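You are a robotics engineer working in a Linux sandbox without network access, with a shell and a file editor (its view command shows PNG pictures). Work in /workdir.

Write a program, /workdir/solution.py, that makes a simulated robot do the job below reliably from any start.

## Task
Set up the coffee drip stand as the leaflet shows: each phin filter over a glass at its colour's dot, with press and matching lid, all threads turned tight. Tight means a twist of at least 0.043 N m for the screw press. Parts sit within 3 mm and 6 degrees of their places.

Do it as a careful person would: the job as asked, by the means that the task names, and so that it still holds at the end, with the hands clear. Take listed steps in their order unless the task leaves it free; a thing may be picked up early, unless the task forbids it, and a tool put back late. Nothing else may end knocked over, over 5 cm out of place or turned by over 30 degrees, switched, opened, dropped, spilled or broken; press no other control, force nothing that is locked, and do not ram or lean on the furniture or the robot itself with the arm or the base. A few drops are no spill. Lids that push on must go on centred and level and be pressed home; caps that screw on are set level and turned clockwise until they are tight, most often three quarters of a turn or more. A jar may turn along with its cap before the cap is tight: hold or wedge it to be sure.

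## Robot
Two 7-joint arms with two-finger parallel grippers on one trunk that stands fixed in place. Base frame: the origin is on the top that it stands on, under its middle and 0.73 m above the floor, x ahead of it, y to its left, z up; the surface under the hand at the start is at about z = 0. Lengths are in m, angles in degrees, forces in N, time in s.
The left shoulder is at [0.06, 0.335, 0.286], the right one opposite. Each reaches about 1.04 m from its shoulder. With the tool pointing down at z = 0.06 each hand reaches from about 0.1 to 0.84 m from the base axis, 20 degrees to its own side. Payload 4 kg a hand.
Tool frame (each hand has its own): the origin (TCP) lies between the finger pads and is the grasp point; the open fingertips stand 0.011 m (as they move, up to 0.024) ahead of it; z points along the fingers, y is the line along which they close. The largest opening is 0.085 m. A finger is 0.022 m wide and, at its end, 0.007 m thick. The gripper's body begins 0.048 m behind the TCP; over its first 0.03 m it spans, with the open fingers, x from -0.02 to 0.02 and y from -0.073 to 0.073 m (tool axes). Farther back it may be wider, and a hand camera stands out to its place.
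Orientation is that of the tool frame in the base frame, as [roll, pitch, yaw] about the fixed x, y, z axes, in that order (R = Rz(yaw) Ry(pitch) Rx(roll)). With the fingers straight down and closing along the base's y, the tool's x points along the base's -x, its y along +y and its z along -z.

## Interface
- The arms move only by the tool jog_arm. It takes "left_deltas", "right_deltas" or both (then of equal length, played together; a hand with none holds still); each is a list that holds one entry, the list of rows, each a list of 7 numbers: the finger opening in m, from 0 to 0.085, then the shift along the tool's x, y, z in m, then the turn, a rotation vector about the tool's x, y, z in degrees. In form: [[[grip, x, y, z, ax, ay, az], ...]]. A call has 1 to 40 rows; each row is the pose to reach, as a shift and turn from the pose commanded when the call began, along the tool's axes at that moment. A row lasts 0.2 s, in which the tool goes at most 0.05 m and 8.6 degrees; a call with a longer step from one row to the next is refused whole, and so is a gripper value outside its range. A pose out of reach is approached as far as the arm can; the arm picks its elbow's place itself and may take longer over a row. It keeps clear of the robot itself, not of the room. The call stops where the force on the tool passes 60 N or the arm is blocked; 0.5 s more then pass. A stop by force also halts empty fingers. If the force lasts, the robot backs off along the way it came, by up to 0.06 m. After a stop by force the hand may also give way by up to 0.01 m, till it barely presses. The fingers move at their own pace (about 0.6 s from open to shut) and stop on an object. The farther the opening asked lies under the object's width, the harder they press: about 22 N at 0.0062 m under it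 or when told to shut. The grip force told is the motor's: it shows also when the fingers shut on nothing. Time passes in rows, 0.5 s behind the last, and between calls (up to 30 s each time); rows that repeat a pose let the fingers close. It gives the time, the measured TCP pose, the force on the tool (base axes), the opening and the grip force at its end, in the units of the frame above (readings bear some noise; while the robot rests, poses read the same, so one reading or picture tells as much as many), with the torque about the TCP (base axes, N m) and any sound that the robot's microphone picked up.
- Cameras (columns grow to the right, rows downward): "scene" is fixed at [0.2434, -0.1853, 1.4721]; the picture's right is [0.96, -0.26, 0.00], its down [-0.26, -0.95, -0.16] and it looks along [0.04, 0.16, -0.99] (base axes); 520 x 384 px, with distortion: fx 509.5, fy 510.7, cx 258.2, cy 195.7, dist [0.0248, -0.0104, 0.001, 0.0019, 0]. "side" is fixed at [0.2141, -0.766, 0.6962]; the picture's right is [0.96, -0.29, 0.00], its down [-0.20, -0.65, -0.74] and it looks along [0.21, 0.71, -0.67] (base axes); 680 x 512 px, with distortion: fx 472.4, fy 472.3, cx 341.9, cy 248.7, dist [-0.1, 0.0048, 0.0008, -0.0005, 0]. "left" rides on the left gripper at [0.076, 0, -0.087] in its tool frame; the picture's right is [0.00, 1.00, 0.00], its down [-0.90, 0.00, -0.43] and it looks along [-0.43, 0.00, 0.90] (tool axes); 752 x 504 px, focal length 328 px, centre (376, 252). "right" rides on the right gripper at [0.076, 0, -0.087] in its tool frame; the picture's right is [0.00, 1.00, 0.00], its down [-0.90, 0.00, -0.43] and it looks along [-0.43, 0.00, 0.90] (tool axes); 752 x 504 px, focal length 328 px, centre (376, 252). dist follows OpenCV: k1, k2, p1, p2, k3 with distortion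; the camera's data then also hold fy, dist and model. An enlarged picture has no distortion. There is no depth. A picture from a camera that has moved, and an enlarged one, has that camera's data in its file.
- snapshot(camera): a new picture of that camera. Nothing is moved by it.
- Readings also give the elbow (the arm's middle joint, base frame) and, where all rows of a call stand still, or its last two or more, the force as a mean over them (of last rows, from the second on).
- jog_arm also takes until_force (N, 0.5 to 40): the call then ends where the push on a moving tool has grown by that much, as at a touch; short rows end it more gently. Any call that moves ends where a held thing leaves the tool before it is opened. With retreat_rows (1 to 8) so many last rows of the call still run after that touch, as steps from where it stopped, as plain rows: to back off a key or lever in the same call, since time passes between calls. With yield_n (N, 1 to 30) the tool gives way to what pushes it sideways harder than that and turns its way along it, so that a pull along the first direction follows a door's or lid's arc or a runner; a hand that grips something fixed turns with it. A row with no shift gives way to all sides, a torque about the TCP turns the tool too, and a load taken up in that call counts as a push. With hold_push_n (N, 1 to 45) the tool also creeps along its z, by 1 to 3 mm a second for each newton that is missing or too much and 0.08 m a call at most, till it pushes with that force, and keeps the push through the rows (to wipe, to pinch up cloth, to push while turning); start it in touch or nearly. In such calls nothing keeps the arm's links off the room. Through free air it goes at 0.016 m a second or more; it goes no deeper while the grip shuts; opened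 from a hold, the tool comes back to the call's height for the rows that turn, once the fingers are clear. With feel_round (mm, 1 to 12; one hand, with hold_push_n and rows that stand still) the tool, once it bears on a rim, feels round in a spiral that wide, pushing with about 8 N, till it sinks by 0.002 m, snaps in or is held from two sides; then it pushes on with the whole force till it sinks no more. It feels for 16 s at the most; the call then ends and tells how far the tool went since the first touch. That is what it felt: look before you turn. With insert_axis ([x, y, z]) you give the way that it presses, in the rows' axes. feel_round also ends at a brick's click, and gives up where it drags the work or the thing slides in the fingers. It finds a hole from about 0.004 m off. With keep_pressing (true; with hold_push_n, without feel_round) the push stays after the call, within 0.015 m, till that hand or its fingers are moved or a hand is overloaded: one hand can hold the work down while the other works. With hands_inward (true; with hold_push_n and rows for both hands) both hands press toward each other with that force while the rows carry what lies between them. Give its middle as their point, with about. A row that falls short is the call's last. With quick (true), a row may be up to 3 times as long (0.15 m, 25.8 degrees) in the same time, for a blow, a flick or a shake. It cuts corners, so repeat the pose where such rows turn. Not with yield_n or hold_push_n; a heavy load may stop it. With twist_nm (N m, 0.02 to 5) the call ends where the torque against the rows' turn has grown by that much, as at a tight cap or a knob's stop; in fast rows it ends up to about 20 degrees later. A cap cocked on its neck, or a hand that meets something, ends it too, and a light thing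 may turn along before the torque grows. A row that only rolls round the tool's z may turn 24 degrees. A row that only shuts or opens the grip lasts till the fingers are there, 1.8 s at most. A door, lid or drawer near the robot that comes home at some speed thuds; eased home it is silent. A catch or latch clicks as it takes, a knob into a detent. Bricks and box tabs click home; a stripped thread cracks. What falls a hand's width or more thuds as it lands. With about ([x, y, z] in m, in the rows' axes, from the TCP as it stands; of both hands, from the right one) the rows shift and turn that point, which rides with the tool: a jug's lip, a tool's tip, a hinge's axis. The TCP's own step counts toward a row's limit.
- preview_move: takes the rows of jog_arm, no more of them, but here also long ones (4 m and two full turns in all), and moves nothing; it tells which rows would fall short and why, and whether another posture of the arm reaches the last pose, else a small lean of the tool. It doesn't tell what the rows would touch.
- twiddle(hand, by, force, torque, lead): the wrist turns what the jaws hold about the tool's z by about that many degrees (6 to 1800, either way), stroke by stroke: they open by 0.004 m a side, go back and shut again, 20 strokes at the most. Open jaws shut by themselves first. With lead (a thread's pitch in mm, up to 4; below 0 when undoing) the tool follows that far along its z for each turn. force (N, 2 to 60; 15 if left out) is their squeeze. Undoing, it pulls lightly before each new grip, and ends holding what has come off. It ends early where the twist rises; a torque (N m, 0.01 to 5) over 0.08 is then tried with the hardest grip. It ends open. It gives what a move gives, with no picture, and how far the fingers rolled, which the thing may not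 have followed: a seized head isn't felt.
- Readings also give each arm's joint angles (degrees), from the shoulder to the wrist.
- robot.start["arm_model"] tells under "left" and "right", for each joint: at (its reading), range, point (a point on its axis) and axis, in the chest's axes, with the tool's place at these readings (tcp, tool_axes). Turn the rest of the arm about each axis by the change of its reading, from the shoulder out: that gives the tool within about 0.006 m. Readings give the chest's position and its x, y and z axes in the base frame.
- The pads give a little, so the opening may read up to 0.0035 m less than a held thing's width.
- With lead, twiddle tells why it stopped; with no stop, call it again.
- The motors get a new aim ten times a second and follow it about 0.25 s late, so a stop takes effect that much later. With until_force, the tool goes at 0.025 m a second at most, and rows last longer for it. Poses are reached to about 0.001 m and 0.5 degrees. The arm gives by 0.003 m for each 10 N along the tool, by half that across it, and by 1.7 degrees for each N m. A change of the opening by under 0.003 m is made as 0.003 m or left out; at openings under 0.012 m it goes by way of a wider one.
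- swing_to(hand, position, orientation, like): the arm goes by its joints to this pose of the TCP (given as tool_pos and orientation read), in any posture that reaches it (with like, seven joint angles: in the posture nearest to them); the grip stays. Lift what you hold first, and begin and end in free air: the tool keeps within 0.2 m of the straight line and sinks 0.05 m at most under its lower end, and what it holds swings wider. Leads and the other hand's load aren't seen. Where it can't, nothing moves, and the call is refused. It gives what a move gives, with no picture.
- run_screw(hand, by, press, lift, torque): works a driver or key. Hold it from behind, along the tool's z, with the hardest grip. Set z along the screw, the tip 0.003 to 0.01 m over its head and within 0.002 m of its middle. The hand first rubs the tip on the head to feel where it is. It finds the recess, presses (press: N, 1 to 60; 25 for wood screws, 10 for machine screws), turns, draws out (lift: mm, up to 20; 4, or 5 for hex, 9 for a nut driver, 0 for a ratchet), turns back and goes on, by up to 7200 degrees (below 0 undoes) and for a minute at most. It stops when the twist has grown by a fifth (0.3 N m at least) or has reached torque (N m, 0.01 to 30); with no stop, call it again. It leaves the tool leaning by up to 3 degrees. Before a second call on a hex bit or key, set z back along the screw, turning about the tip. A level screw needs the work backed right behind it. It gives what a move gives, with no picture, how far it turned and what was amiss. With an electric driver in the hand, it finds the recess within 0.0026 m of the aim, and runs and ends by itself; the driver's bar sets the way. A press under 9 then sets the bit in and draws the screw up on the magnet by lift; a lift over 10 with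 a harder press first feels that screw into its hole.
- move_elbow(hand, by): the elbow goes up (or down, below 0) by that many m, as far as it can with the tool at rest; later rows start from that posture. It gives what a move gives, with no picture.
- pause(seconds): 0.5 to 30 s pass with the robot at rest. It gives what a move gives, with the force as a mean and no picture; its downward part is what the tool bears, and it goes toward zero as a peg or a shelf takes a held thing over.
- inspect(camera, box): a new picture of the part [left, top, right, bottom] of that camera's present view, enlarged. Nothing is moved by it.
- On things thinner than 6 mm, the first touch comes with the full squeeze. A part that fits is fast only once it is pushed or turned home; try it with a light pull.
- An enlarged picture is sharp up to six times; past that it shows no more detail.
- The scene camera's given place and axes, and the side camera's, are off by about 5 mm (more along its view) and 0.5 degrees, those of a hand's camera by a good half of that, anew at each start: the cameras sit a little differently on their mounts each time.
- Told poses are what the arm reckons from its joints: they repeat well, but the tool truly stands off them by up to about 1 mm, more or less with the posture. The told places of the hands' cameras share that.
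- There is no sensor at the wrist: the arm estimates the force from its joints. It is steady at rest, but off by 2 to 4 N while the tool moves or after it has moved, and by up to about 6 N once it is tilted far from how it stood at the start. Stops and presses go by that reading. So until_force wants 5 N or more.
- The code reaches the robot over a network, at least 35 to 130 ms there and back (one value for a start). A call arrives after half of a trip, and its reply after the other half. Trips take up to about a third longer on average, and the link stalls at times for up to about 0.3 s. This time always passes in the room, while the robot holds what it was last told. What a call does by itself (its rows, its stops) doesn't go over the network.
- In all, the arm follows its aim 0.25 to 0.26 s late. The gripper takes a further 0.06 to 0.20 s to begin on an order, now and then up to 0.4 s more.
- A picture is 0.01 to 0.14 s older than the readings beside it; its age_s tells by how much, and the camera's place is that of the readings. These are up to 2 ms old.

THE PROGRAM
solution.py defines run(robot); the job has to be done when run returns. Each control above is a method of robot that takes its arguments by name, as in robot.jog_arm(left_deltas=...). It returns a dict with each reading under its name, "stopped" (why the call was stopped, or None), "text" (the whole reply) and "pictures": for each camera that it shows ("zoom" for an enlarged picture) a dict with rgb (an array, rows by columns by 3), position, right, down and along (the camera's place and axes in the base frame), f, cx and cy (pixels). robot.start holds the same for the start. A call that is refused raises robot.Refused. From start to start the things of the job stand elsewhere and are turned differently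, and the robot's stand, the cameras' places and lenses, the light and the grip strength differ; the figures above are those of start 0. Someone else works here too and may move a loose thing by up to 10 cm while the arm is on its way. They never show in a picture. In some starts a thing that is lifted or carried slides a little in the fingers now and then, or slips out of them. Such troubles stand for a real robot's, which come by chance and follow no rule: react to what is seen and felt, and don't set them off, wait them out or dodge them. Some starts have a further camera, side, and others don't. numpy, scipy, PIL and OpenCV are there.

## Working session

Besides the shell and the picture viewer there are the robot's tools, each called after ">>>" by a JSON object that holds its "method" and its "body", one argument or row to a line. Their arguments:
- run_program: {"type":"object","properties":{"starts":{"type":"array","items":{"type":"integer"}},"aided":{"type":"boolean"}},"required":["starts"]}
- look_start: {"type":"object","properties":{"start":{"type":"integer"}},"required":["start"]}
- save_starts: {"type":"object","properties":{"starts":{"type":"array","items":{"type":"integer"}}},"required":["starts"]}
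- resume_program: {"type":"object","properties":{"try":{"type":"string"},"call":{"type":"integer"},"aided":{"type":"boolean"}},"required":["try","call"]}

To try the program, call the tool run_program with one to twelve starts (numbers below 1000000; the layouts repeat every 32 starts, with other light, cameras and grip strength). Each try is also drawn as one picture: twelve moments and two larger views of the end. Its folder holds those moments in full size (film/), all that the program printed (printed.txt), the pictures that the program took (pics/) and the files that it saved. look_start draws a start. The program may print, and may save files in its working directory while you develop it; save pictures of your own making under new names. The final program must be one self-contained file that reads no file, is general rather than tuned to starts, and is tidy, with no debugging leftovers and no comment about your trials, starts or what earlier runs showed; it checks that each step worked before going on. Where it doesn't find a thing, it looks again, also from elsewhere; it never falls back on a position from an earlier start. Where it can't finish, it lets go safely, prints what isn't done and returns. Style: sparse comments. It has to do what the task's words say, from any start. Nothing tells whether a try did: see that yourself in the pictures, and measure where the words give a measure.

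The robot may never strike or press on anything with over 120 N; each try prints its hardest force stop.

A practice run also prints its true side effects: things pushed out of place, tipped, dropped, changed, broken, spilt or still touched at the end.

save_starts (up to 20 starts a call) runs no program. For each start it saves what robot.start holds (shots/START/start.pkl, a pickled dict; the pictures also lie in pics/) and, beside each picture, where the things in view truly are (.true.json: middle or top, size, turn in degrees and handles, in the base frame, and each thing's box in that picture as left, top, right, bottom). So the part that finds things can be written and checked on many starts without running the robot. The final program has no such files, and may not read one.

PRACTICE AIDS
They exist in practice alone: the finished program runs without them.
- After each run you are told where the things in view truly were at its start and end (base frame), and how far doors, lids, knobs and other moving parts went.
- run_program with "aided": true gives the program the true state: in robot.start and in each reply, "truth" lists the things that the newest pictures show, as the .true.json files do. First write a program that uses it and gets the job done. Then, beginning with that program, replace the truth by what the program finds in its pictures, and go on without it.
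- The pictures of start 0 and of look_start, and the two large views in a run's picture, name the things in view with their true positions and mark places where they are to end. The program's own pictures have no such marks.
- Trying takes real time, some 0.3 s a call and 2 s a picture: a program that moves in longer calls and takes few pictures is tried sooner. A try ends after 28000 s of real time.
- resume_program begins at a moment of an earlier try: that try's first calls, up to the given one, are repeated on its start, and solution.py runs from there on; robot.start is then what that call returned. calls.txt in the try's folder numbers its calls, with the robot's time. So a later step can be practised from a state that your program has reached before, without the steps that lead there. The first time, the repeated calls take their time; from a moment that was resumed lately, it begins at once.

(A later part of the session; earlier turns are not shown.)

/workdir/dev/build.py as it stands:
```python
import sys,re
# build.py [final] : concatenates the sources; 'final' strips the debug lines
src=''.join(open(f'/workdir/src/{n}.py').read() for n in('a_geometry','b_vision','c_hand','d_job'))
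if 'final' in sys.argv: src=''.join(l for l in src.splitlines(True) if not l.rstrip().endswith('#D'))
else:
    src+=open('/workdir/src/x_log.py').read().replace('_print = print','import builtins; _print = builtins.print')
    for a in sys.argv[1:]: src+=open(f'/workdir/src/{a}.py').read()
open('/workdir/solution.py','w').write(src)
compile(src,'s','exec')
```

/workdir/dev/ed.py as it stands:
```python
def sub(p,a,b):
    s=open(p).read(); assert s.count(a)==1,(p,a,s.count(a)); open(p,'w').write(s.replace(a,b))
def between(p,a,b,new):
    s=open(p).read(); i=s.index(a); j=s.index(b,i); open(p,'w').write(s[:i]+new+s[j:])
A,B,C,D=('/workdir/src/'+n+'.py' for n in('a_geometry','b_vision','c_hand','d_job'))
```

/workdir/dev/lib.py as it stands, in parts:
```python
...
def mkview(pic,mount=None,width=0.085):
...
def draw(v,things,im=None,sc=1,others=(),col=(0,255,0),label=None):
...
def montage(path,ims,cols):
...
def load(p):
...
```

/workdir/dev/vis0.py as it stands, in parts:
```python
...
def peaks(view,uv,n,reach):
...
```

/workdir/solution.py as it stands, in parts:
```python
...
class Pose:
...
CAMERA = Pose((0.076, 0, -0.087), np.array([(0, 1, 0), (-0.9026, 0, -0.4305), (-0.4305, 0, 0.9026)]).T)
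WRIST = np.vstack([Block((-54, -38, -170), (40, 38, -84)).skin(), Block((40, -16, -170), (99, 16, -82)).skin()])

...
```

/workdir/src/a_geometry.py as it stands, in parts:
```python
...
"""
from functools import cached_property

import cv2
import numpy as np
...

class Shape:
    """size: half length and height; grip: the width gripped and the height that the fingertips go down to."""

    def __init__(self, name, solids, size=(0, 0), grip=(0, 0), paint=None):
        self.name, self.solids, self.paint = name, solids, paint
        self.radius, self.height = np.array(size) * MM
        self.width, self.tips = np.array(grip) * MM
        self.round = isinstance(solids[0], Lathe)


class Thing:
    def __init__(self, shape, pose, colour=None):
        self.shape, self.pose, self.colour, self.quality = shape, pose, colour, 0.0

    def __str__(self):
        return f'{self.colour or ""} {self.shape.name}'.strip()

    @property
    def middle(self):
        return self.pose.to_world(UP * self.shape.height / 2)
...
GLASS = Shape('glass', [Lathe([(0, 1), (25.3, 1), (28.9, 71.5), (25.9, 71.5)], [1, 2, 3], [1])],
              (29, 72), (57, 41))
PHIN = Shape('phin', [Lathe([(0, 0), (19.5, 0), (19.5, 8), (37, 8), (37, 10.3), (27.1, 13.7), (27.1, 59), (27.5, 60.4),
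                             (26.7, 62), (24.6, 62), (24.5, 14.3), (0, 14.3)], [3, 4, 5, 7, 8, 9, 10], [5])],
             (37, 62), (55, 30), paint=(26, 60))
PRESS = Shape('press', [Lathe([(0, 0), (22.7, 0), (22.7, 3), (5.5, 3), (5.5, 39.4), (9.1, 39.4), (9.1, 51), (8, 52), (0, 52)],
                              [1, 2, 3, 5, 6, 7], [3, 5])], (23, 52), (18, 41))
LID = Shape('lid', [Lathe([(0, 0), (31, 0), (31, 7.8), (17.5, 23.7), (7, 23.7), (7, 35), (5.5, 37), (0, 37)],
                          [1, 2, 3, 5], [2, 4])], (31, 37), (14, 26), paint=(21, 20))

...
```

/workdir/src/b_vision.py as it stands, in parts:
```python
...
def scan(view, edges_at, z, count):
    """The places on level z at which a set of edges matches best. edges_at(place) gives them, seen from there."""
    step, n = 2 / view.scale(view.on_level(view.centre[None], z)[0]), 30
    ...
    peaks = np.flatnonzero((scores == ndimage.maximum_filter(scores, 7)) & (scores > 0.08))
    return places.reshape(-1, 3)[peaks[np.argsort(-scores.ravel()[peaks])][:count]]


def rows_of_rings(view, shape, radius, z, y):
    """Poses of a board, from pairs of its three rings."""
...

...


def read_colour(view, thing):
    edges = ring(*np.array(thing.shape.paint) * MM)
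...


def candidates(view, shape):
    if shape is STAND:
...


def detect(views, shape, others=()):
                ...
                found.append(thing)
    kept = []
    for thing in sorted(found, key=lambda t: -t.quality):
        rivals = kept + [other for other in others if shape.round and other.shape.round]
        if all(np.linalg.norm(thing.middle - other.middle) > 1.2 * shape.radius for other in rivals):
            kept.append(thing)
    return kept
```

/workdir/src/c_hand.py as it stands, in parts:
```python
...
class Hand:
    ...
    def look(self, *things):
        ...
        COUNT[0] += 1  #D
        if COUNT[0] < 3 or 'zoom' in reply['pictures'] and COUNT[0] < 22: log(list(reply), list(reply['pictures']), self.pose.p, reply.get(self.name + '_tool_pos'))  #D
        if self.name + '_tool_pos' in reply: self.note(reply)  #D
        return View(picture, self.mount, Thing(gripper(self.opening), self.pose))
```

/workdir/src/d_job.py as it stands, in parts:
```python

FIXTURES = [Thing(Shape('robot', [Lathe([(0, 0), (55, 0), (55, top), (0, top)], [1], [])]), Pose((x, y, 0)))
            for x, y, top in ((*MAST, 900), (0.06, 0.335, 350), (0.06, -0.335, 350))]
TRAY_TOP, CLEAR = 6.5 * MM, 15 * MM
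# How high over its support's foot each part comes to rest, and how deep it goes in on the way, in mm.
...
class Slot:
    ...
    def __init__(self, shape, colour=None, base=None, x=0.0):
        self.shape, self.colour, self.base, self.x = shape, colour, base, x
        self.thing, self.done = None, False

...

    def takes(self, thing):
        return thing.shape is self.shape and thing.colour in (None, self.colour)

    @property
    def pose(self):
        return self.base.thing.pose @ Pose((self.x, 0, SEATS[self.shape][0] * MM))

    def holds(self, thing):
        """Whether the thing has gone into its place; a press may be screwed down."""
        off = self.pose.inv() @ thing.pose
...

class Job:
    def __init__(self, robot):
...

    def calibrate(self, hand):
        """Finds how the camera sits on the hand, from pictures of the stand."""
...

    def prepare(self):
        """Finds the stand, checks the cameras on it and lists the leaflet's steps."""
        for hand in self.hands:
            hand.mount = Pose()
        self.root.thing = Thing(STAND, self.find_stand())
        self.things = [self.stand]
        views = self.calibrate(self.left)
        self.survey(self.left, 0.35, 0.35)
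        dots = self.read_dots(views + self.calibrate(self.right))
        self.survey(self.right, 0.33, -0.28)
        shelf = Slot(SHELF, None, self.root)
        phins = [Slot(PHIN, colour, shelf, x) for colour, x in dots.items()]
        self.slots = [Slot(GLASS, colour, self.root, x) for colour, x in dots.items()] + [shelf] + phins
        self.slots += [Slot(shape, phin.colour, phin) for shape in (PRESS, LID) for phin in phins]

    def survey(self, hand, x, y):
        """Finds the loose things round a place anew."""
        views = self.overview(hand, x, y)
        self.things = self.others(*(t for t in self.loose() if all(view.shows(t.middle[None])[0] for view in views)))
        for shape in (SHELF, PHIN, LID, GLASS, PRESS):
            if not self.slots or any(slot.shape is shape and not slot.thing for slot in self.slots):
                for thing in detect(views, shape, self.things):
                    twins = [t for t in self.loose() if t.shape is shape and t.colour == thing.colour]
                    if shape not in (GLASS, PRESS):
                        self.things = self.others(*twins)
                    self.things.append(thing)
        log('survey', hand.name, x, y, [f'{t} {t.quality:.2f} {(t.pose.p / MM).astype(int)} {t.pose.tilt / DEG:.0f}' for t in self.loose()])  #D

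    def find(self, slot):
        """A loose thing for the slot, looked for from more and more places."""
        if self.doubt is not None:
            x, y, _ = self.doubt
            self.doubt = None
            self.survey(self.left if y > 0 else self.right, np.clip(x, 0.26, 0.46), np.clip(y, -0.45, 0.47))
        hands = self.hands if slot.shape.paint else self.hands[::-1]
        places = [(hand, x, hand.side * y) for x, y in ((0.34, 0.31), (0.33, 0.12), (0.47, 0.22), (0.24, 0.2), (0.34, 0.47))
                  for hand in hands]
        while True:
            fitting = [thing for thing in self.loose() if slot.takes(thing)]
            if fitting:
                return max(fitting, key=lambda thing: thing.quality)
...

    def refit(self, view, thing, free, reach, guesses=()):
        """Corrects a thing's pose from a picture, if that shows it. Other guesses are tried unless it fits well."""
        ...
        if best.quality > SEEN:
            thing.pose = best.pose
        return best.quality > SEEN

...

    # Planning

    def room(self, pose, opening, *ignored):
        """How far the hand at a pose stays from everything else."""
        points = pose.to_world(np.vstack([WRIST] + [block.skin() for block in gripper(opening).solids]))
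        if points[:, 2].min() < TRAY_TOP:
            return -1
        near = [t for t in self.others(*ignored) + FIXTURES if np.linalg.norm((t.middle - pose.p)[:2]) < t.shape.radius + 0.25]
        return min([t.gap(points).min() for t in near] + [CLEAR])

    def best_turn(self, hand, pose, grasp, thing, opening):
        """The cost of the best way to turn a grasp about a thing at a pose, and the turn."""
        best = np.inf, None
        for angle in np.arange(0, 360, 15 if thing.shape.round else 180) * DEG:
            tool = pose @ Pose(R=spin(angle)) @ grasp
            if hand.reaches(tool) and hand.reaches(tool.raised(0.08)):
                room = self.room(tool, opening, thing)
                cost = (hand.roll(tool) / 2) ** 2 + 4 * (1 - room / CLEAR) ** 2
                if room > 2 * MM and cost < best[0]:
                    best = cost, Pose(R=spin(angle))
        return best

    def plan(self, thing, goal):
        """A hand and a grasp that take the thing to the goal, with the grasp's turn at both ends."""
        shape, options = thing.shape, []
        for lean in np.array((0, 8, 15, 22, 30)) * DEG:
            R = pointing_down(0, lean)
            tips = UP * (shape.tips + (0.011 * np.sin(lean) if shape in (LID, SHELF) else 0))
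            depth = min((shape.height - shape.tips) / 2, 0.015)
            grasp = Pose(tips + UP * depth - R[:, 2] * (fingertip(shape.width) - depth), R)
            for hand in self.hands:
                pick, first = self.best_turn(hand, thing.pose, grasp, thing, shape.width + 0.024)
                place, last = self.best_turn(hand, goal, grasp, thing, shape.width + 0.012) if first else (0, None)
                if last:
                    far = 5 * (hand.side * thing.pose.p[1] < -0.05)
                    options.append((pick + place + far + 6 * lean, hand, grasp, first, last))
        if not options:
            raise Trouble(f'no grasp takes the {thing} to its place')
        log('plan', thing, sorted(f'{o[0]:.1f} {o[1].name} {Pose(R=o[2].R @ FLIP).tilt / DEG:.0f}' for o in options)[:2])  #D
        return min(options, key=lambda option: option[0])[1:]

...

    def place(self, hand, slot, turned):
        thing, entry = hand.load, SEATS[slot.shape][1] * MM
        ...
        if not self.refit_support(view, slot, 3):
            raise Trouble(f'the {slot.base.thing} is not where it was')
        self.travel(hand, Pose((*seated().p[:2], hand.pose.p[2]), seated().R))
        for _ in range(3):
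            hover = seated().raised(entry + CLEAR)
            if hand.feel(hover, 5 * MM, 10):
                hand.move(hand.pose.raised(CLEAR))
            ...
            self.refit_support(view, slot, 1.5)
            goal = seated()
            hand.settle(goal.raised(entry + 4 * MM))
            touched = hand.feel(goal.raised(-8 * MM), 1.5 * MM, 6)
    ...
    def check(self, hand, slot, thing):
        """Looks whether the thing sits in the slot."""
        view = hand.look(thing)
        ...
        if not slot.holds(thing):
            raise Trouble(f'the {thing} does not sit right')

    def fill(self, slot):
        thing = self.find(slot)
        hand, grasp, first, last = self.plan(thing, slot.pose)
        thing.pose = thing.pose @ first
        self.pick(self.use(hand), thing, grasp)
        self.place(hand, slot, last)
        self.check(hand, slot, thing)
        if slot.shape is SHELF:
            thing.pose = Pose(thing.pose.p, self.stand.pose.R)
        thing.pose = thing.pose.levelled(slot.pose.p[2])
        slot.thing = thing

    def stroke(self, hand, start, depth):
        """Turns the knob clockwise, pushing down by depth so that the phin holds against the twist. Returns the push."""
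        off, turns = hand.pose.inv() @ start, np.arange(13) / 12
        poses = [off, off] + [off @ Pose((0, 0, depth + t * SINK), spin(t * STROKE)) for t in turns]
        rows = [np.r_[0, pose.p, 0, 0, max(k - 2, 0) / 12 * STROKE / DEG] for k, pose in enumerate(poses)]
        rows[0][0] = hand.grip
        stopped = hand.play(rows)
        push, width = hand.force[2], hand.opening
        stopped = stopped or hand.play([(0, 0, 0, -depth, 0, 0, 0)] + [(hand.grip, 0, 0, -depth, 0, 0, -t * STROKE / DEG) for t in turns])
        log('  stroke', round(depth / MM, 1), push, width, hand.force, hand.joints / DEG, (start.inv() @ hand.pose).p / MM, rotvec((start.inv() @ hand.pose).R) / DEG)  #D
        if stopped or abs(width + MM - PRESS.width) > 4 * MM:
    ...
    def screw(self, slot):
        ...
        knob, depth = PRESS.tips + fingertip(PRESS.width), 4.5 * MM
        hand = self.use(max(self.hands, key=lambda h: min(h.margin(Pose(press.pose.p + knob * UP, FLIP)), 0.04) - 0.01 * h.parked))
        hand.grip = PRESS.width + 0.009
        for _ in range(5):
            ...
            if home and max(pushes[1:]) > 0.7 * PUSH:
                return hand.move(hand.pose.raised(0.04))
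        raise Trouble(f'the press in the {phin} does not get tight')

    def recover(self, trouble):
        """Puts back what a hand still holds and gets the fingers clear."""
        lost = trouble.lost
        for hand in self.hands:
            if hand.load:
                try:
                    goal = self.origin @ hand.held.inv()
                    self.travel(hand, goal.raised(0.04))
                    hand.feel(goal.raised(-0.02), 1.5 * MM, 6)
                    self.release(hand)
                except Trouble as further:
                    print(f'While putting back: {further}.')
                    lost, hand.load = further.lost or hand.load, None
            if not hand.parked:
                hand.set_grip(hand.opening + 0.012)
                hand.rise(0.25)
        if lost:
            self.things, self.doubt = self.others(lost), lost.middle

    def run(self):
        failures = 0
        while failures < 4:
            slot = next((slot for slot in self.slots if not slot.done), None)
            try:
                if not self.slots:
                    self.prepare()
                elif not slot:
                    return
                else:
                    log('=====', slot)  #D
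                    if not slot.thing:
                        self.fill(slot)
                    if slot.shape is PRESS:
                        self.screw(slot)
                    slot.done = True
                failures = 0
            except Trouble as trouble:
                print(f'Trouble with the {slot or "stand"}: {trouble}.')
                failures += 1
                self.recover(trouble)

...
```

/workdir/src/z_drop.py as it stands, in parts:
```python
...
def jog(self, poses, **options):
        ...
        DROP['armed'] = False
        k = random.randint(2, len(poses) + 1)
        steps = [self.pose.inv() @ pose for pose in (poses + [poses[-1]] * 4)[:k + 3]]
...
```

View /workdir/v/a.png

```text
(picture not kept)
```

```bash
cd /workdir/dev; cat > t20.py <<'E'
from lib import *
import re,collections
Q=collections.defaultdict(list)
for r in sys.argv[1:]:
    L=open(f'/workdir/runs/{r}/log.txt').read().splitlines(); cur=None;k=0
    for l in L:
        m=re.match(r'\d+ ===== (\w+)',l)
        if m: cur=m[1];cnt=collections.Counter()
        m=re.match(r'(\d+)\s+refit (\d+) (?:\w+ )?(\w+) (\d\.\d\d) \[(.*?)\]',l)
        if m: cnt[m[3]]+=1; Q[(cur,m[3],min(cnt[m[3]],5))].append((float(m[4]),np.linalg.norm(np.array(m[5].split(),float)[:2])))
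        m=re.match(r'\d+\s+(sits|down \w+) \[(.*?)\]',l)
        if m: Q[(cur,m[1],0)].append(np.array(m[2].split(),float))
for k,v in sorted(Q.items()):
    v=np.array(v)
    if k[2]: print(k,len(v),'q min/10/50',np.percentile(v[:,0],[0,10,50]),'shift 50/max',np.percentile(v[:,1],[50,100]))
    else: print(k,len(v),'xy max',np.hypot(v[:,0],v[:,1]).max().round(2),'z',np.percentile(v[:,2],[0,50,100]))
E
python3 t20.py 019_start{36,38,44,34,47,48}; python3 -c "
import pickle;d=pickle.load(open('/workdir/shots/0/start.pkl','rb'));print(d['arm_model']['left']['range'])"
```

```text
('glass', 'down True', 0) 18 xy max 0.66 z [-0.74 -0.39 -0.04]
('glass', 'glass', 1) 19 q min/10/50 [0.72 0.77 0.81] shift 50/max [0.7  2.82]
('glass', 'glass', 2) 18 q min/10/50 [0.8  0.81 0.83] shift 50/max [0.3 0.6]
('glass', 'glass', 3) 18 q min/10/50 [0.75 0.78 0.83] shift 50/max [0.28 3.51]
('glass', 'glass', 4) 18 q min/10/50 [0.76 0.78 0.84] shift 50/max [0.13 0.26]
('glass', 'glass', 5) 18 q min/10/50 [0.86 0.89 0.93] shift 50/max [0.34 0.81]
('glass', 'sits', 0) 18 xy max 1.19 z [-1.03 -0.56 -0.14]
('glass', 'stand', 1) 18 q min/10/50 [0.63 0.69 0.77] shift 50/max [0.56 0.9 ]
('glass', 'stand', 2) 18 q min/10/50 [0.6  0.65 0.7 ] shift 50/max [0.49 1.25]
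('glass', 'stand', 3) 18 q min/10/50 [0.45 0.57 0.73] shift 50/max [0.26 0.77]
('lid', 'lid', 1) 4 q min/10/50 [0.94 0.94 0.94] shift 50/max [0.9  1.04]
('lid', 'lid', 2) 4 q min/10/50 [0.88 0.89 0.92] shift 50/max [0.23 0.4 ]
('phin', 'down True', 0) 14 xy max 0.98 z [-1.08 -0.88 -0.32]
('phin', 'phin', 1) 16 q min/10/50 [0.76 0.79 0.83] shift 50/max [0.82 1.5 ]
('phin', 'phin', 2) 15 q min/10/50 [0.78 0.8  0.83] shift 50/max [0.37 0.53]
('phin', 'phin', 3) 14 q min/10/50 [0.73 0.77 0.81] shift 50/max [0.53 1.13]
('phin', 'phin', 4) 14 q min/10/50 [0.71 0.76 0.8 ] shift 50/max [0.08 0.33]
('phin', 'phin', 5) 14 q min/10/50 [0.8  0.83 0.86] shift 50/max [0.45 1.07]
('phin', 'shelf', 1) 14 q min/10/50 [0.77 0.8  0.89] shift 50/max [0.67 1.32]
('phin', 'shelf', 2) 14 q min/10/50 [0.24 0.55 0.76] shift 50/max [0.49 1.1 ]
('phin', 'shelf', 3) 14 q min/10/50 [0.28 0.38 0.55] shift 50/max [0.69 1.53]
('phin', 'sits', 0) 14 xy max 1.16 z [-0.82 -0.48  0.1 ]
('press', 'press', 1) 13 q min/10/50 [0.68 0.71 0.76] shift 50/max [0.77 2.25]
('press', 'press', 2) 13 q min/10/50 [0.6  0.71 0.79] shift 50/max [0.3 1. ]
('shelf', 'down True', 0) 6 xy max 0.6 z [-1.38 -1.33  6.25]
('shelf', 'shelf', 1) 6 q min/10/50 [0.89 0.89 0.9 ] shift 50/max [1.09 1.47]
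('shelf', 'shelf', 2) 6 q min/10/50 [0.85 0.85 0.9 ] shift 50/max [0.31 0.34]
('shelf', 'shelf', 3) 5 q min/10/50 [0.88 0.89 0.94] shift 50/max [0.39 0.77]
('shelf', 'shelf', 4) 5 q min/10/50 [0.88 0.88 0.92] shift 50/max [0.1  0.19]
('shelf', 'shelf', 5) 6 q min/10/50 [0.92 0.93 0.94] shift 50/max [0.22 0.7 ]
('shelf', 'sits', 0) 5 xy max 0.73 z [-2.19 -1.79 -1.62]
('shelf', 'stand', 1) 5 q min/10/50 [0.65 0.67 0.74] shift 50/max [0.4  0.87]
('shelf', 'stand', 2) 5 q min/10/50 [0.3  0.3  0.32] shift 50/max [0.64 1.1 ]
('shelf', 'stand', 3) 5 q min/10/50 [0.33 0.49 0.73] shift 50/max [0.44 1.12]
('shelf', 'stand', 4) 1 q min/10/50 [0.76 0.76 0.76] shift 50/max [0.45 0.45]
[[-175.0, 175.0], [-126.0, 126.0], [-175.0, 175.0], [2.0, 145.0], [-175.0, 175.0], [-117.0, 117.0], [-175.0, 175.0]]
```

```bash
cd /workdir; python3 - <<'E'
import sys; sys.path.insert(0,'dev')
from ed import *
sub(C,'''        if COUNT[0] < 3 or 'zoom' in reply['pictures'] and COUNT[0] < 22: log(list(reply), list(reply['pictures']), self.pose.p, reply.get(self.name + '_tool_pos'))  #D
        if self.name + '_tool_pos' in reply: self.note(reply)  #D
''','')
between(A,'class Shape:','class Thing:','''class Shape:
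    """In mm and degrees. size: half length and height; grip: the width gripped and the height that the fingertips
    go down to; lying: the tilt when it lies on its side, and the width and height at which it is then gripped;
    paint: a ring that shows its colour."""

    def __init__(self, name, solids, size=(0, 0), grip=(0, 0), lying=(0, 0, 0), paint=None):
        self.name, self.solids, self.paint = name, solids, paint
        self.radius, self.height = np.array(size) * MM
        self.width, self.tips = np.array(grip) * MM
        self.lying, self.waist, self.waist_height = np.array(lying) * (DEG, MM, MM)
        self.round = isinstance(solids[0], Lathe)

    def resting(self, place, tilt=0.0, heading=0.0):
        """The pose in which it rests on a place, tilted toward a heading."""
        thing = Thing(self, Pose(R=spin(heading) @ turn([0, tilt, 0])))
        return Pose(place - np.r_[thing.middle[:2], thing.span[0]], thing.pose.R)


''')
sub(A,'(29, 72), (57, 41))','(29, 72), (57, 41), (87, 55, 42))')
sub(A,'(37, 62), (55, 30), paint','(37, 62), (55, 30), (101, 54, 40), paint')
sub(A,'(23, 52), (18, 41))','(23, 52), (18, 41), (106, 18, 42))')
sub(A,'(31, 37), (14, 26), paint','(31, 37), (14, 26), (131, 62, 4), paint')
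sub(B,'''    """The places on level z at which a set of edges matches best. edges_at(place) gives them, seen from there."""''',
'''    """The best scores and places for a set of edges on level z. edges_at(place) gives them, as seen there."""''')
sub(B,'''    return places.reshape(-1, 3)[peaks[np.argsort(-scores.ravel()[peaks])][:count]]
''','''    best = peaks[np.argsort(-scores.ravel()[peaks])][:count]
    return zip(scores.ravel()[best], places.reshape(-1, 3)[best])
''')
between(B,'def rows_of_rings','def read_colour','''def rows_of_rings(view, shape, radius, y, levels):
    """Poses of a board, from pairs of its three rings."""
    def circle(place):
        edges = ring(radius, 0)
        return edges[:, :3] + place, edges[:, 3:]

    places = [place for z in levels for _, place in scan(view, circle, z, 24 if len(levels) == 1 else 12)]
    poses = []
    for a, b in permutations(places, 2):
        (dx, dy, dz), length = b - a, np.linalg.norm(b - a)
        for first, steps in ((-1, 1), (0, 1), (-1, 2)):
            if abs(length - steps * PITCH) < 4 * MM * steps and abs(dz) < 0.6 * length:
                pair = Pose((a + b) / 2, spin(np.arctan2(dy, dx)) @ turn([0, -np.arcsin(dz / length), 0]))
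                poses.append(pair @ Pose((-(first + steps / 2) * PITCH, -y, -shape.solids[0].high[2])))
    return [(view.match(*Thing(shape, pose).edges(view.pose.p), np.zeros((1, 3)))[0], pose) for pose in poses]


''')
between(B,'def candidates','    kept = []','''def candidates(view, shape, fallen):
    """Rough poses for a shape: upright on the table or a tray, or wherever it may have fallen."""
    if shape is STAND:
        scored = rows_of_rings(view, shape, 8 * MM, DOT_Y, [BASE_TOP])
    elif shape is SHELF:
        scored = rows_of_rings(view, shape, 21 * MM, 0, np.arange(12, 135, 13) * MM if fallen else [23 * MM])
    else:
        ways, scored = [(4, 0, 0)], []
        if fallen:
            ways += [(z, 0, 0) for z in (20, 105, 130, 160)] + [(3, 25 * DEG, h * DEG) for h in range(0, 360, 45)]
            ways += [(3, shape.lying, h * DEG) for h in range(0, 360, 12)]
        for z, tilt, heading in ways:
            pose = shape.resting(np.zeros(3), tilt, heading)
            found = scan(view, lambda p: Thing(shape, Pose(p) @ pose).edges(view.pose.p), z * MM, 4 if fallen else 10)
            scored += [(score, Pose(place) @ pose) for score, place in found]
    return [pose for _, pose in sorted(scored, key=lambda pair: -pair[0])]


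def detect(views, shape, others=(), fallen=False):
    """Things of a shape that all the views show, the best match first."""
    free = {STAND: freedom(4, 5, 0.7, 3), SHELF: freedom(6, 8, (8, 4), 3)}.get(shape, freedom(3, 4, 8 if fallen else 3))
    rivals = [other for other in others if not (fallen and shape is PRESS and other.shape is PHIN)]
    found = []
    for view in views:
        tries = 40 if fallen else 10
        for pose in candidates(view, shape, fallen):
            thing = Thing(shape, pose)
            known = rivals + [t for t in found if t.quality > 0.7]
            if any(other.gap(thing.middle) == 0 for other in known) or not all(v.shows(thing.middle[None])[0] for v in views):
                continue
            fit([view], thing, free * [1, 1, 1 if fallen else 0.1, 1, 1, 1], 4 * MM if shape.round else 8 * MM, others)
            thing.quality = fit(views, thing, free, 6 * MM, others)
            thing.colour = read_colour(view, thing) if shape.paint else None
            if thing.quality > (0.5 if shape in (GLASS, PRESS) else 0.66) and (thing.colour or not shape.paint):
                found.append(thing)
            tries -= 1
            if not tries:
                break
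''')
sub(B,'''        rivals = kept + [other for other in others if shape.round and other.shape.round]
        if all(np.linalg.norm(thing.middle - other.middle) > 1.2 * shape.radius for other in rivals):
''','''        near = kept + [other for other in rivals if shape.round and other.shape.round]
        if all(np.linalg.norm(thing.middle - other.middle) > 1.2 * shape.radius for other in near):
''')
sub(A,'from functools import cached_property\n','from functools import cached_property\nfrom itertools import permutations, product\n')
E
cd dev; cat > t21.py <<'E'
from lib import *
ims=[]
for a in sys.argv[1:]:
    r,n=a.split(':'); r=r if '_' in r else '019_start'+r
    P=pics(r); d=pickle.load(open(f'/workdir/runs/{r}/drop{n}.pkl','rb'))
    wd=0.085
    if d['lost'][0] and ('left' in P[d['n']-1])==(d['lost'][0] in('lid','phin')): wd=0.012
    views=[mkview(load(p),Pose(*d['mount']),wd) for p in P[d['n']-2:d['n']]]
    others=[unflat(o) for o in d['others']]; shape=SH[d['lost'][0]]
    t=time.time(); F=detect(views,shape,others,True)
    print(a,shape.name,'%.0fs'%(time.time()-t),[f'{t.colour} {t.quality:.2f} {(t.middle/MM).round()} tilt {t.pose.tilt/DEG:.0f} low {t.span[0]/MM:.0f}' for t in F],flush=True)
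    ims.append(draw(views[0],F,others=others,label=[f'{t.quality:.2f}' for t in F]))
montage('/workdir/v/a.png',ims,2)
E
(python3 t21.py 36:64 38:66 38:70 44:57 34:35 > /tmp/a.txt &  python3 t21.py  47:55 47:67 48:55 48:63 44:48 36:60> /tmp/b.txt; wait; cat /tmp/a.txt /tmp/b.txt)
```

```text
36:64 press 52s ['None 0.61 [190. 447.  17.] tilt 114 low -2', 'None 0.58 [260. -32.  17.] tilt 99 low -2', 'None 0.50 [425.  98.  15.] tilt 99 low -3']
38:66 press 49s ['None 0.82 [407. -36.  25.] tilt 0 low -1', 'None 0.60 [216.  19.  12.] tilt 106 low -3', 'None 0.57 [222. 416.  15.] tilt 105 low -1', 'None 0.51 [225. 458.  19.] tilt 106 low 4']
38:70 lid 44s []
44:57 press 52s ['None 0.74 [ 409. -314.   19.] tilt 106 low 3', 'None 0.54 [ 601. -357.   17.] tilt 102 low -0', 'None 0.53 [ 259. -393.   15.] tilt 113 low -3']
34:35 shelf 13s ['None 0.89 [309.  -0.  66.] tilt 24 low 5']
47:55 press 47s ['None 0.54 [199. 163.  21.] tilt 114 low 2']
47:67 lid 41s ['gold 0.90 [271. 248.  15.] tilt 0 low -4']
48:55 press 53s ['None 0.74 [ 262. -103.   12.] tilt 106 low -4']
48:63 press 53s ['None 0.85 [ 453. -291.   32.] tilt 2 low 5', 'None 0.69 [ 262. -103.   13.] tilt 106 low -2', 'None 0.52 [ 229. -115.   17.] tilt 103 low -0']
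44:48 phin 82s []
36:60 press 51s ['None 0.64 [187. 444.  15.] tilt 109 low -2', 'None 0.51 [396. -68.  15.] tilt 102 low -2', 'None 0.51 [189. 494.  20.] tilt 119 low 0']
```

```bash
cd /workdir; python3 - <<'E'
import sys; sys.path.insert(0,'dev')
from ed import *
sub(A,'''    @property
    def span(self):''','''    @property
    def toppled(self):
        return self.pose.tilt > 50 * DEG

    @property
    def span(self):''')
sub(A,'''WRIST = np.vstack([Block((-54, -38, -170), (40, 38, -84)).skin(), Block((40, -16, -170), (99, 16, -82)).skin()])''',
'''WRIST = np.vstack([Block((-54, -38, -170), (40, 38, -84)).skin(), Block((40, -16, -170), (99, 16, -82)).skin(),
                   Block((-50, -50, -350), (50, 50, -170)).skin()[::3]])''')
s=open(D).read()
i=s.index('class Job:')
head=s[:i].replace('''TRAY_TOP, CLEAR = 6.5 * MM, 15 * MM''','''TRAY_TOP, TRAY_RIM, CLEAR = 6 * MM, 20 * MM, 15 * MM''').replace('self.thing, self.done = None, False','self.thing, self.tight = None, False').replace('''    def takes(self''','''    @property
    def done(self):
        return self.thing and (self.tight or self.shape is not PRESS)

    def takes(self''')
open(D,'w').write(head+'''def grasps(thing):
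    """The width to grip, and the poses that the hand may take in the thing's frame."""
    shape, poses = thing.shape, []
    if thing.toppled:
        waist = UP * shape.waist_height
        depth = min(thing.pose.to_world(waist)[2] - thing.span[0] - 7 * MM, 12 * MM)
        for lean, flip in product((0, 15, 30, 45), (0, np.pi)):
            R = pointing_down(0, thing.pose.tilt - lean * DEG) @ spin(flip)
            poses.append(Pose(waist - R[:, 2] * (fingertip(shape.waist) - depth), R))
        return shape.waist, poses
    depth = min((shape.height - shape.tips) / 2, 0.015)
    for lean in np.array((0, 8, 15, 22, 30)) * DEG:
        R, tips = pointing_down(0, lean), shape.tips + (0.011 * np.sin(lean) if shape in (LID, SHELF) else 0)
        poses.append(Pose(UP * (tips + depth) - R[:, 2] * (fingertip(shape.width) - depth), R))
    return shape.width, poses


class Job:
    def __init__(self, robot):
        self.hands = self.left, self.right = Hand(robot, 'left'), Hand(robot, 'right')
        self.things, self.root, self.slots, self.spots = [], Slot(STAND), [], []
        self.origin = self.lost = None
        self.failures, self.chance = 0, np.random.default_rng(0)

    @property
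    def stand(self):
        return self.root.thing

    def others(self, *things):
        return [t for t in self.things if t not in things]

    def loose(self):
        return self.others(self.stand, *(slot.thing for slot in self.slots))

    def use(self, hand):
        (self.left if hand is self.right else self.right).park()
        return hand

    def hand_for(self, place):
        return self.use(max(self.hands, key=lambda hand: min(hand.margin(Pose(place, FLIP)), 0.04) - 0.01 * hand.parked))

    def level(self, hand):
        """The height at which the hand and its load clear everything."""
        hang = max(hand.pose.p[2] - hand.load.span[0], 0.02) if hand.load else 0.03
        return max([STAND.height] + [t.span[1] for t in self.others(hand.load)]) + 0.04 + hang

    def travel(self, hand, goal):
        """Up, across and down, with a long load kept away from the robot."""
        level, out = self.level(hand), 0.16 + (hand.load.shape.radius if hand.load else 0)
        high = [end.raised(max(level - end.p[2], 0)) for end in (hand.pose, goal)]
        wide = [Pose((max(end.p[0], out), *end.p[1:]), end.R) for end in high]
        way = [hand.pose, high[0], *wide, high[1], goal]
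        hand.move(*(b for a, b in zip(way, way[1:-1]) if np.linalg.norm(b.p - a.p) > 3 * MM), goal)

    # Looking

    def overview(self, x, y):
        """Takes two pictures of the place, crosswise from above, and gives each with the hand that took it."""
        hand = self.use(self.left if y > 0 else self.right)
        hand.grip = 0.085
        for yaw, ahead in ((np.pi, 0.04), (np.pi / 2, 0.0)):
            place = np.clip(x, 0.24, 0.46) + ahead, np.clip(y, -0.45, 0.47), 0.31
            poses = [Pose(place, pointing_down(way * yaw)) for way in (1, -1)]
            self.travel(hand, min(poses, key=lambda pose: abs(hand.roll(pose))))
            yield hand, hand.look()

    def find_stand(self):
        for x, y in ((0.29, 0.1), (0.3, -0.01), (0.3, 0.22), (0.42, 0.1), (0.33, -0.15)):
            found = [thing for _, view in self.overview(x, y) for thing in detect([view], STAND)]
            log('stand', [(t.quality, t.pose.p) for t in found])  #D
            if found:
                return max(found, key=lambda thing: thing.quality).pose.levelled(0)
        raise Trouble('the stand was not found')

''' + s[s.index('    def calibrate('):s.index('    def prepare(')] + '''    def prepare(self):
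        """Finds the things, checks the cameras on the stand and lists the leaflet's steps."""
        for hand in self.hands:
            hand.mount = Pose()
        self.root.thing = Thing(STAND, self.find_stand())
        self.things = [self.stand]
        views = self.calibrate(self.left)
        self.survey(0.35, 0.35)
        dots = self.read_dots(views + self.calibrate(self.right))
        self.survey(0.33, -0.28)
        self.spots = [np.r_[thing.pose.p[:2], TRAY_TOP] for thing in self.loose() if thing.shape.round]
        shelf = Slot(SHELF, None, self.root)
        phins = [Slot(PHIN, colour, shelf, x) for colour, x in dots.items()]
        self.slots = [Slot(GLASS, colour, self.root, x) for colour, x in dots.items()] + [shelf] + phins
        self.slots += [Slot(shape, phin.colour, phin) for shape in (PRESS, LID) for phin in phins]

    def add(self, thing):
        """Notes a thing; a thing that is one of a kind is then no longer where it was."""
        if thing.shape not in (GLASS, PRESS):
            self.things = self.others(*(t for t in self.loose() if (t.shape, t.colour) == (thing.shape, thing.colour)))
        self.things.append(thing)

    def missing(self, shape):
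        return sum(thing.shape is shape for thing in self.things) < (1 if shape is SHELF else 3)

    def survey(self, x, y):
        """Finds the things that stand round a place anew."""
        views = [view for _, view in self.overview(x, y)]
        shown = [t for t in self.loose() if all(view.shows(t.middle[None])[0] for view in views)]
        self.things = self.others(*shown)
        for shape in (SHELF, PHIN, LID, GLASS, PRESS):
            for thing in detect(views, shape, self.things) if self.missing(shape) else ():
                self.add(thing)
        log('survey', x, y, [f'{t} {t.quality:.2f} {(t.pose.p / MM).astype(int)} {t.pose.tilt / DEG:.0f}' for t in self.loose()])  #D

    def search(self, shape, near):
        """Looks all over the table for missing things, however they lie, and tests each find in an enlarged picture."""
        grid = sorted(product((0.24, 0.42), (-0.4, -0.2, -0.01, 0.2, 0.4)), key=lambda place: np.hypot(*(place - near)))
        for x, y in (near, *grid):
            for hand, view in self.overview(x, y):
                for thing in detect([view], shape, self.things, fallen=True)[:5]:
                    log('found', thing, f'{thing.quality:.2f}', thing.middle / MM, int(thing.pose.tilt / DEG))  #D
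                    if self.refit(hand.look(thing), thing, freedom(4, 4, 6, 0 if shape.round else 3), 4 * MM):
                        self.add(thing)
                    if not self.missing(shape):
                        return

    def find(self, slot):
        """A loose thing for the slot. What was lost from view is looked for first."""
        lost, self.lost = self.lost, None
        near = (lost or self.stand).middle[:2]
        if lost is self.stand:
            shift = self.find_stand() @ self.stand.pose.inv()
            for thing in self.others(*self.loose()):
                thing.pose = shift @ thing.pose
        elif lost:
            self.things = self.others(lost)
            self.survey(*near)
        if self.missing(slot.shape):
            self.search(slot.shape, near)
        fitting = [thing for thing in self.loose() if slot.takes(thing)]
        if not fitting:
            raise Trouble(f'no {slot} was found')
        return max(fitting, key=lambda thing: thing.quality - thing.pose.tilt)

''' + s[s.index('    def refit('):s.index('    # Planning')] + '''    # Planning

    def room(self, pose, opening, thing):
        """How far the hand stays from all but the thing, at a pose and on the way down to it."""
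        fingers, wrist = pose.to_world(np.vstack([block.skin() for block in gripper(opening).solids])), pose.to_world(WRIST)
        if fingers[:, 2].min() < min(TRAY_TOP, thing.span[0]) - MM or wrist[:, 2].min() < TRAY_RIM:
            return -1
        points = np.vstack([part + UP * height for part in (fingers, wrist) for height in np.arange(0, 0.15, 0.025)])
        room = CLEAR
        for other in self.others(thing) + FIXTURES:
            near = np.linalg.norm(points - other.middle, axis=1) < np.hypot(other.shape.radius, other.shape.height / 2) + CLEAR
            room = other.gap(points[near]).min(initial=room)
        return room

    def best_turn(self, hand, pose, grasp, thing, opening):
        """The cost of the best way to turn a grasp about a thing at a pose, and the turn."""
        def strain(turned):
            tool = pose @ turned @ grasp
            return (hand.roll(tool) / 2) ** 2 + 3 * np.arccos(min(-tool.axis[2], 1)) + 6 * abs(tool.R[2, 1])

        best = np.inf, None
        for turned in sorted((Pose(R=spin(a * DEG)) for a in range(0, 360, 15 if thing.shape.round else 180)), key=strain):
            tool = pose @ turned @ grasp
            if strain(turned) < best[0] and hand.reaches(tool) and hand.reaches(tool.raised(0.08)):
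                room = self.room(tool, opening, thing)
                cost = strain(turned) + 4 * (1 - room / CLEAR) ** 2
                if room > 2 * MM and cost < best[0]:
                    best = cost, turned
        return best

    def fetch(self, thing, goals):
        """Picks the thing up for the best of the goals, each a cost, a place and a pose on it that may be turned.

        Returns the hand, the place and the pose on it, or None if no grasp serves. After failures the choice varies.
        """
        if thing.shape.round:
            x, y, _ = thing.pose.axis
            thing.pose = Pose(thing.pose.p, spin(np.arctan2(y, x)) @ turn([0, thing.pose.tilt, 0]))
        (width, poses), options = grasps(thing), []
        for hand, grasp in product(self.hands, poses):
            take, first = self.best_turn(hand, thing.pose, grasp, thing, width + 0.024)
            take += 5 * (hand.side * thing.pose.p[1] < -0.05) + max(self.failures - 1, 0) * self.chance.random()
            for cost, place, pose in goals if first else ():
                put, last = self.best_turn(hand, place, pose @ grasp, thing, width + 0.012)
                if last:
                    options.append((take + put + cost, hand, grasp, first, place, last @ pose))
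        log('plan', thing, thing.middle / MM, int(thing.pose.tilt / DEG), sorted(f'{o[0]:.1f} {o[1].name} {Pose(R=o[2].R @ FLIP).tilt / DEG:.0f} {o[5].tilt / DEG:.0f}' for o in options)[:2])  #D
        if not options:
            return None
        _, hand, grasp, first, place, pose = min(options, key=lambda option: option[0])
        thing.pose = thing.pose @ first
        self.pick(self.use(hand), thing, grasp, width)
        return hand, place, pose

    # Acting

    def pick(self, hand, thing, grasp, width):
        hand.grip = min(width + 0.024, 0.085)
        above = thing.span[1] - (thing.pose @ grasp).p[2] + fingertip(width) + CLEAR
        self.travel(hand, (thing.pose @ grasp).raised(above + 0.03))
        free = freedom(3, 2, min(1 + thing.pose.tilt / DEG / 3, 5)) if thing.shape.round else freedom(4, 3, (3, 2), 2)
        if not self.refit(hand.look(thing), thing, free, 6 * MM):
            raise Trouble(f'the {thing} is no longer there', thing)
        goal = thing.pose @ grasp
        hand.settle(goal.raised(above))
        if hand.feel(goal, 5 * MM) and hand.pose.p[2] > goal.p[2] + 3 * MM:
            raise Trouble(f'something is in the way of the grasp on the {thing}', thing)
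        if not self.refit(hand.look(thing), thing, free / 2, 4 * MM):
            raise Trouble(f'the {thing} is not between the fingers', thing)
        hand.set_grip(0)
        log('  shut', hand.opening, (hand.pose.p - goal.p) / MM, hand.joints / DEG)  #D
        if abs(hand.opening + MM - width) > 4 * MM:
            raise Trouble(f'the grasp on the {thing} missed', thing)
        hand.take(thing)
        self.origin = thing.pose

    def release(self, hand):
        thing, hand.load = hand.load, None
        hand.set_grip(hand.opening + 0.013)
        hand.rise(max(thing.span[1], thing.span[0] + thing.shape.height) + 0.054)

    def set_down(self, hand, pose):
        goal = pose @ hand.held.inv()
        self.travel(hand, goal.raised(0.04))
        hand.feel(goal.raised(-0.02), 1.5 * MM, 6)
        log('  set down', (hand.pose.p - goal.p) / MM, hand.joints / DEG)  #D
        self.release(hand)

    def rearrange(self, thing):
        """Takes a thing to a free spot. A toppled one is stood up, or tilted so far that it settles on its foot."""
        shape = thing.shape
        tilts = {0, 15 * DEG, 30 * DEG, (45 if shape is LID else 30) * DEG, shape.lying} if thing.toppled else {0}
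        free = [spot for spot in self.spots if all(t.gap(spot) > shape.radius + CLEAR for t in self.others(thing))]
        free.sort(key=lambda spot: np.linalg.norm(spot - thing.middle))
        goals = [(8 * tilt, Pose(spot), shape.resting(np.zeros(3), tilt)) for spot, tilt in product(free[:4], tilts)]
        held = shape.round and self.fetch(thing, goals)
        if not held:
            raise Trouble(f'no grasp reaches the {thing}', thing)
        hand, place, pose = held
        self.set_down(hand, place @ pose)
        self.lost = thing

''' + s[s.index('    def place('):s.index('    def fill(')].replace("raise Trouble(f'the {slot.base.thing} is not where it was')","raise Trouble(f'the {slot.base.thing} is not where it was', self.stand if slot.base is self.root else None)") + '''    def fill(self, slot):
        for _ in range(3):
            thing = self.find(slot)
            held = not thing.toppled and self.fetch(thing, [(0, slot.pose, Pose())])
            if held:
                hand, _, turned = held
                self.place(hand, slot, turned)
                return self.check(hand, slot, thing)
            self.rearrange(thing)
        raise Trouble(f'no grasp takes the {thing} to its place')

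    def review(self, slots):
        """Looks again at parts that others were put next to."""
        for slot in slots:
            place = slot.pose.p + UP * (slot.shape.height + 0.06)
            hand = self.hand_for(place)
            hand.grip = 0.085
            self.travel(hand, hand.upright(place))
            thing, slot.thing = slot.thing, None
            self.check(hand, slot, thing)

''' + s[s.index('    def stroke('):s.index('    def recover(')] + '''    def recover(self, trouble):
        """Puts back what a hand still holds and gets the fingers clear."""
        self.lost = trouble.lost or self.lost
        for hand in self.hands:
            try:
                if hand.load:
                    self.set_down(hand, self.origin)
            except Trouble as further:
                print(f'While putting back: {further}.')
                self.lost, hand.load = further.lost or hand.load, None
            if not hand.parked:
                hand.set_grip(hand.opening + 0.012)
                hand.rise(0.25)

    def assemble(self, shape):
        slots = [slot for slot in self.slots if slot.shape is shape]
        for slot in slots:
            log('=====', slot)  #D
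            if not slot.thing:
                self.fill(slot)
                self.failures = 0
            if not slot.done:
                self.screw(slot)
        if shape is not PRESS:
            self.review(slots[:-1])

    def persist(self, step, *arguments):
        """Tries a step until it works; false if it keeps failing."""
        self.failures = 0
        for _ in range(15):
            try:
                step(*arguments)
                return True
            except Trouble as trouble:
                print(f'Trouble: {trouble}.')
                self.failures += 1
                self.recover(trouble)
            if self.failures > 5:
                break
        return False


def run(robot):
    job = Job(robot)
    HANDS[:] = job.hands  #D
    try:
        for hand in job.hands:
            hand.park()
        if job.persist(job.prepare):
            for shape in (GLASS, SHELF, PHIN, PRESS, LID):
                if not job.persist(job.assemble, shape):
                    break
        for hand in job.hands:
            hand.park()
    except Trouble as trouble:
        print(f'Stopped: {trouble}.')
    undone = [str(slot) for slot in job.slots if not slot.done] if job.slots else ['everything']
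    print(f'Not done: {", ".join(undone)}.' if undone else 'The drip stand is set up.')
''')
sub(D,'''            raise Trouble(f'the {thing} does not sit right')
''','''            raise Trouble(f'the {thing} does not sit right')
        if slot.shape is SHELF:
            thing.pose = Pose(thing.pose.p, self.stand.pose.R)
        thing.pose, slot.thing = thing.pose.levelled(slot.pose.p[2]), thing
''')
sub(D,'"""Looks whether the thing sits in the slot."""','"""Looks whether the thing sits in the slot, and if so notes it there."""')
sub(D,'''        hand = self.use(max(self.hands, key=lambda h: min(h.margin(Pose(press.pose.p + knob * UP, FLIP)), 0.04) - 0.01 * h.parked))
''','''        hand = self.hand_for(press.pose.p + knob * UP)
''')
sub(D,'''                return hand.move(hand.pose.raised(0.04))
''','''                slot.tight = True
                return hand.move(hand.pose.raised(0.04))
''')
sub(D,"Shape('robot', [Lathe([(0, 0), (55, 0), (55, top), (0, top)], [1], [])])","Shape('robot', [Lathe([(0, 0), (55, 0), (55, top), (0, top)], [1], [])], (55, top))")
sub(D,'''        for _ in range(3):
            hover = seated().raised(entry + CLEAR)
''','''        for nudge in ((0, 0), (0, 0), (1.5, 0), (-1.5, 0), (0, 1.5), (0, -1.5)):
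            hover = seated().raised(entry + CLEAR)
''')
sub(D,'''            goal = seated()
''','''            goal = Pose(np.r_[nudge, 0] * MM) @ seated()
''')
sub(D,'''            thing.pose = best.pose
''','''            thing.pose, thing.quality = best.pose, best.quality
''')
E
cat > src/z_noscrew.py <<'E'
def _screw(self, slot): slot.tight = True
Job.screw = _screw
SEATS[LID] = (58.5, 12)
_holds = Slot.holds
Slot.holds = lambda self, thing: _holds(self, thing) or self.shape is LID and np.linalg.norm(self.pose.to_local(thing.pose.p)[:2]) < 4 * MM
E
sed -i 's/^ODDS = .*/ODDS = {SHELF: 0.3, PRESS: 0.7, LID: 0.7, PHIN: 0.25}/; s/k = random.randint(2, len(poses) + 1)/k = random.randint(4, len(poses) + 1)/' src/z_drop.py
python3 dev/build.py z_noscrew z_drop; python3 -m pyflakes solution.py; sed -n '/def place/,/def fill/p' src/d_job.py
```

```text
    def place(self, hand, slot, turned):
        thing, entry = hand.load, SEATS[slot.shape][1] * MM

        def seated():
            return slot.pose @ turned @ hand.held.inv()

        # The load hides its place, so the first look is from beside it, or with the shelf held across the stand.
        if thing.shape.round:
            (x, y, _), R = seated().to_world((-0.04, 0, 0)), seated().R
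        else:
            (x, y, _), R = seated().p, spin(-np.copysign(np.pi / 2, hand.roll(seated()))) @ seated().R
        self.travel(hand, Pose((max(x, 0.02 + 2 * thing.shape.radius), y, self.level(hand)), R))
        view = hand.look()
        self.refit_load(view, hand)
        if not self.refit_support(view, slot, 3):
            raise Trouble(f'the {slot.base.thing} is not where it was', self.stand if slot.base is self.root else None)
        self.travel(hand, Pose((*seated().p[:2], hand.pose.p[2]), seated().R))
        for nudge in ((0, 0), (0, 0), (1.5, 0), (-1.5, 0), (0, 1.5), (0, -1.5)):
            hover = seated().raised(entry + CLEAR)
            if hand.feel(hover, 5 * MM, 10):
                hand.move(hand.pose.raised(CLEAR))
            view = hand.look(thing, slot.base.thing) if thing.shape.round else hand.look()
            self.refit_load(view, hand)
            self.refit_support(view, slot, 1.5)
            goal = Pose(np.r_[nudge, 0] * MM) @ seated()
            hand.settle(goal.raised(entry + 4 * MM))
            touched = hand.feel(goal.raised(-8 * MM), 1.5 * MM, 6)
            log('  down', touched, (hand.pose.p - goal.p) / MM, hand.force, hand.joints / DEG)  #D
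            if touched and hand.pose.p[2] < goal.p[2] + 3 * MM:
                return self.release(hand)
            hand.rise(goal.p[2] + entry + CLEAR)
        raise Trouble(f'the {thing} does not go into its place')

    def check(self, hand, slot, thing):
        """Looks whether the thing sits in the slot, and if so notes it there."""
        view = hand.look(thing)
        self.refit_support(view, slot, 1)
        seen = self.refit(view, thing, freedom(2, 1.5, 2, 0 if thing.shape.round else 1), 4 * MM)
        log('  sits', (slot.pose.inv() @ thing.pose).p / MM, thing.pose.tilt / DEG)  #D
        if not seen:
            raise Trouble(f'the {thing} is not in its place', thing)
        if not slot.holds(thing):
            raise Trouble(f'the {thing} does not sit right')
        if slot.shape is SHELF:
            thing.pose = Pose(thing.pose.p, self.stand.pose.R)
        thing.pose, slot.thing = thing.pose.levelled(slot.pose.p[2]), thing
    def fill(self, slot):
python3.13: No module named pyflakes
```

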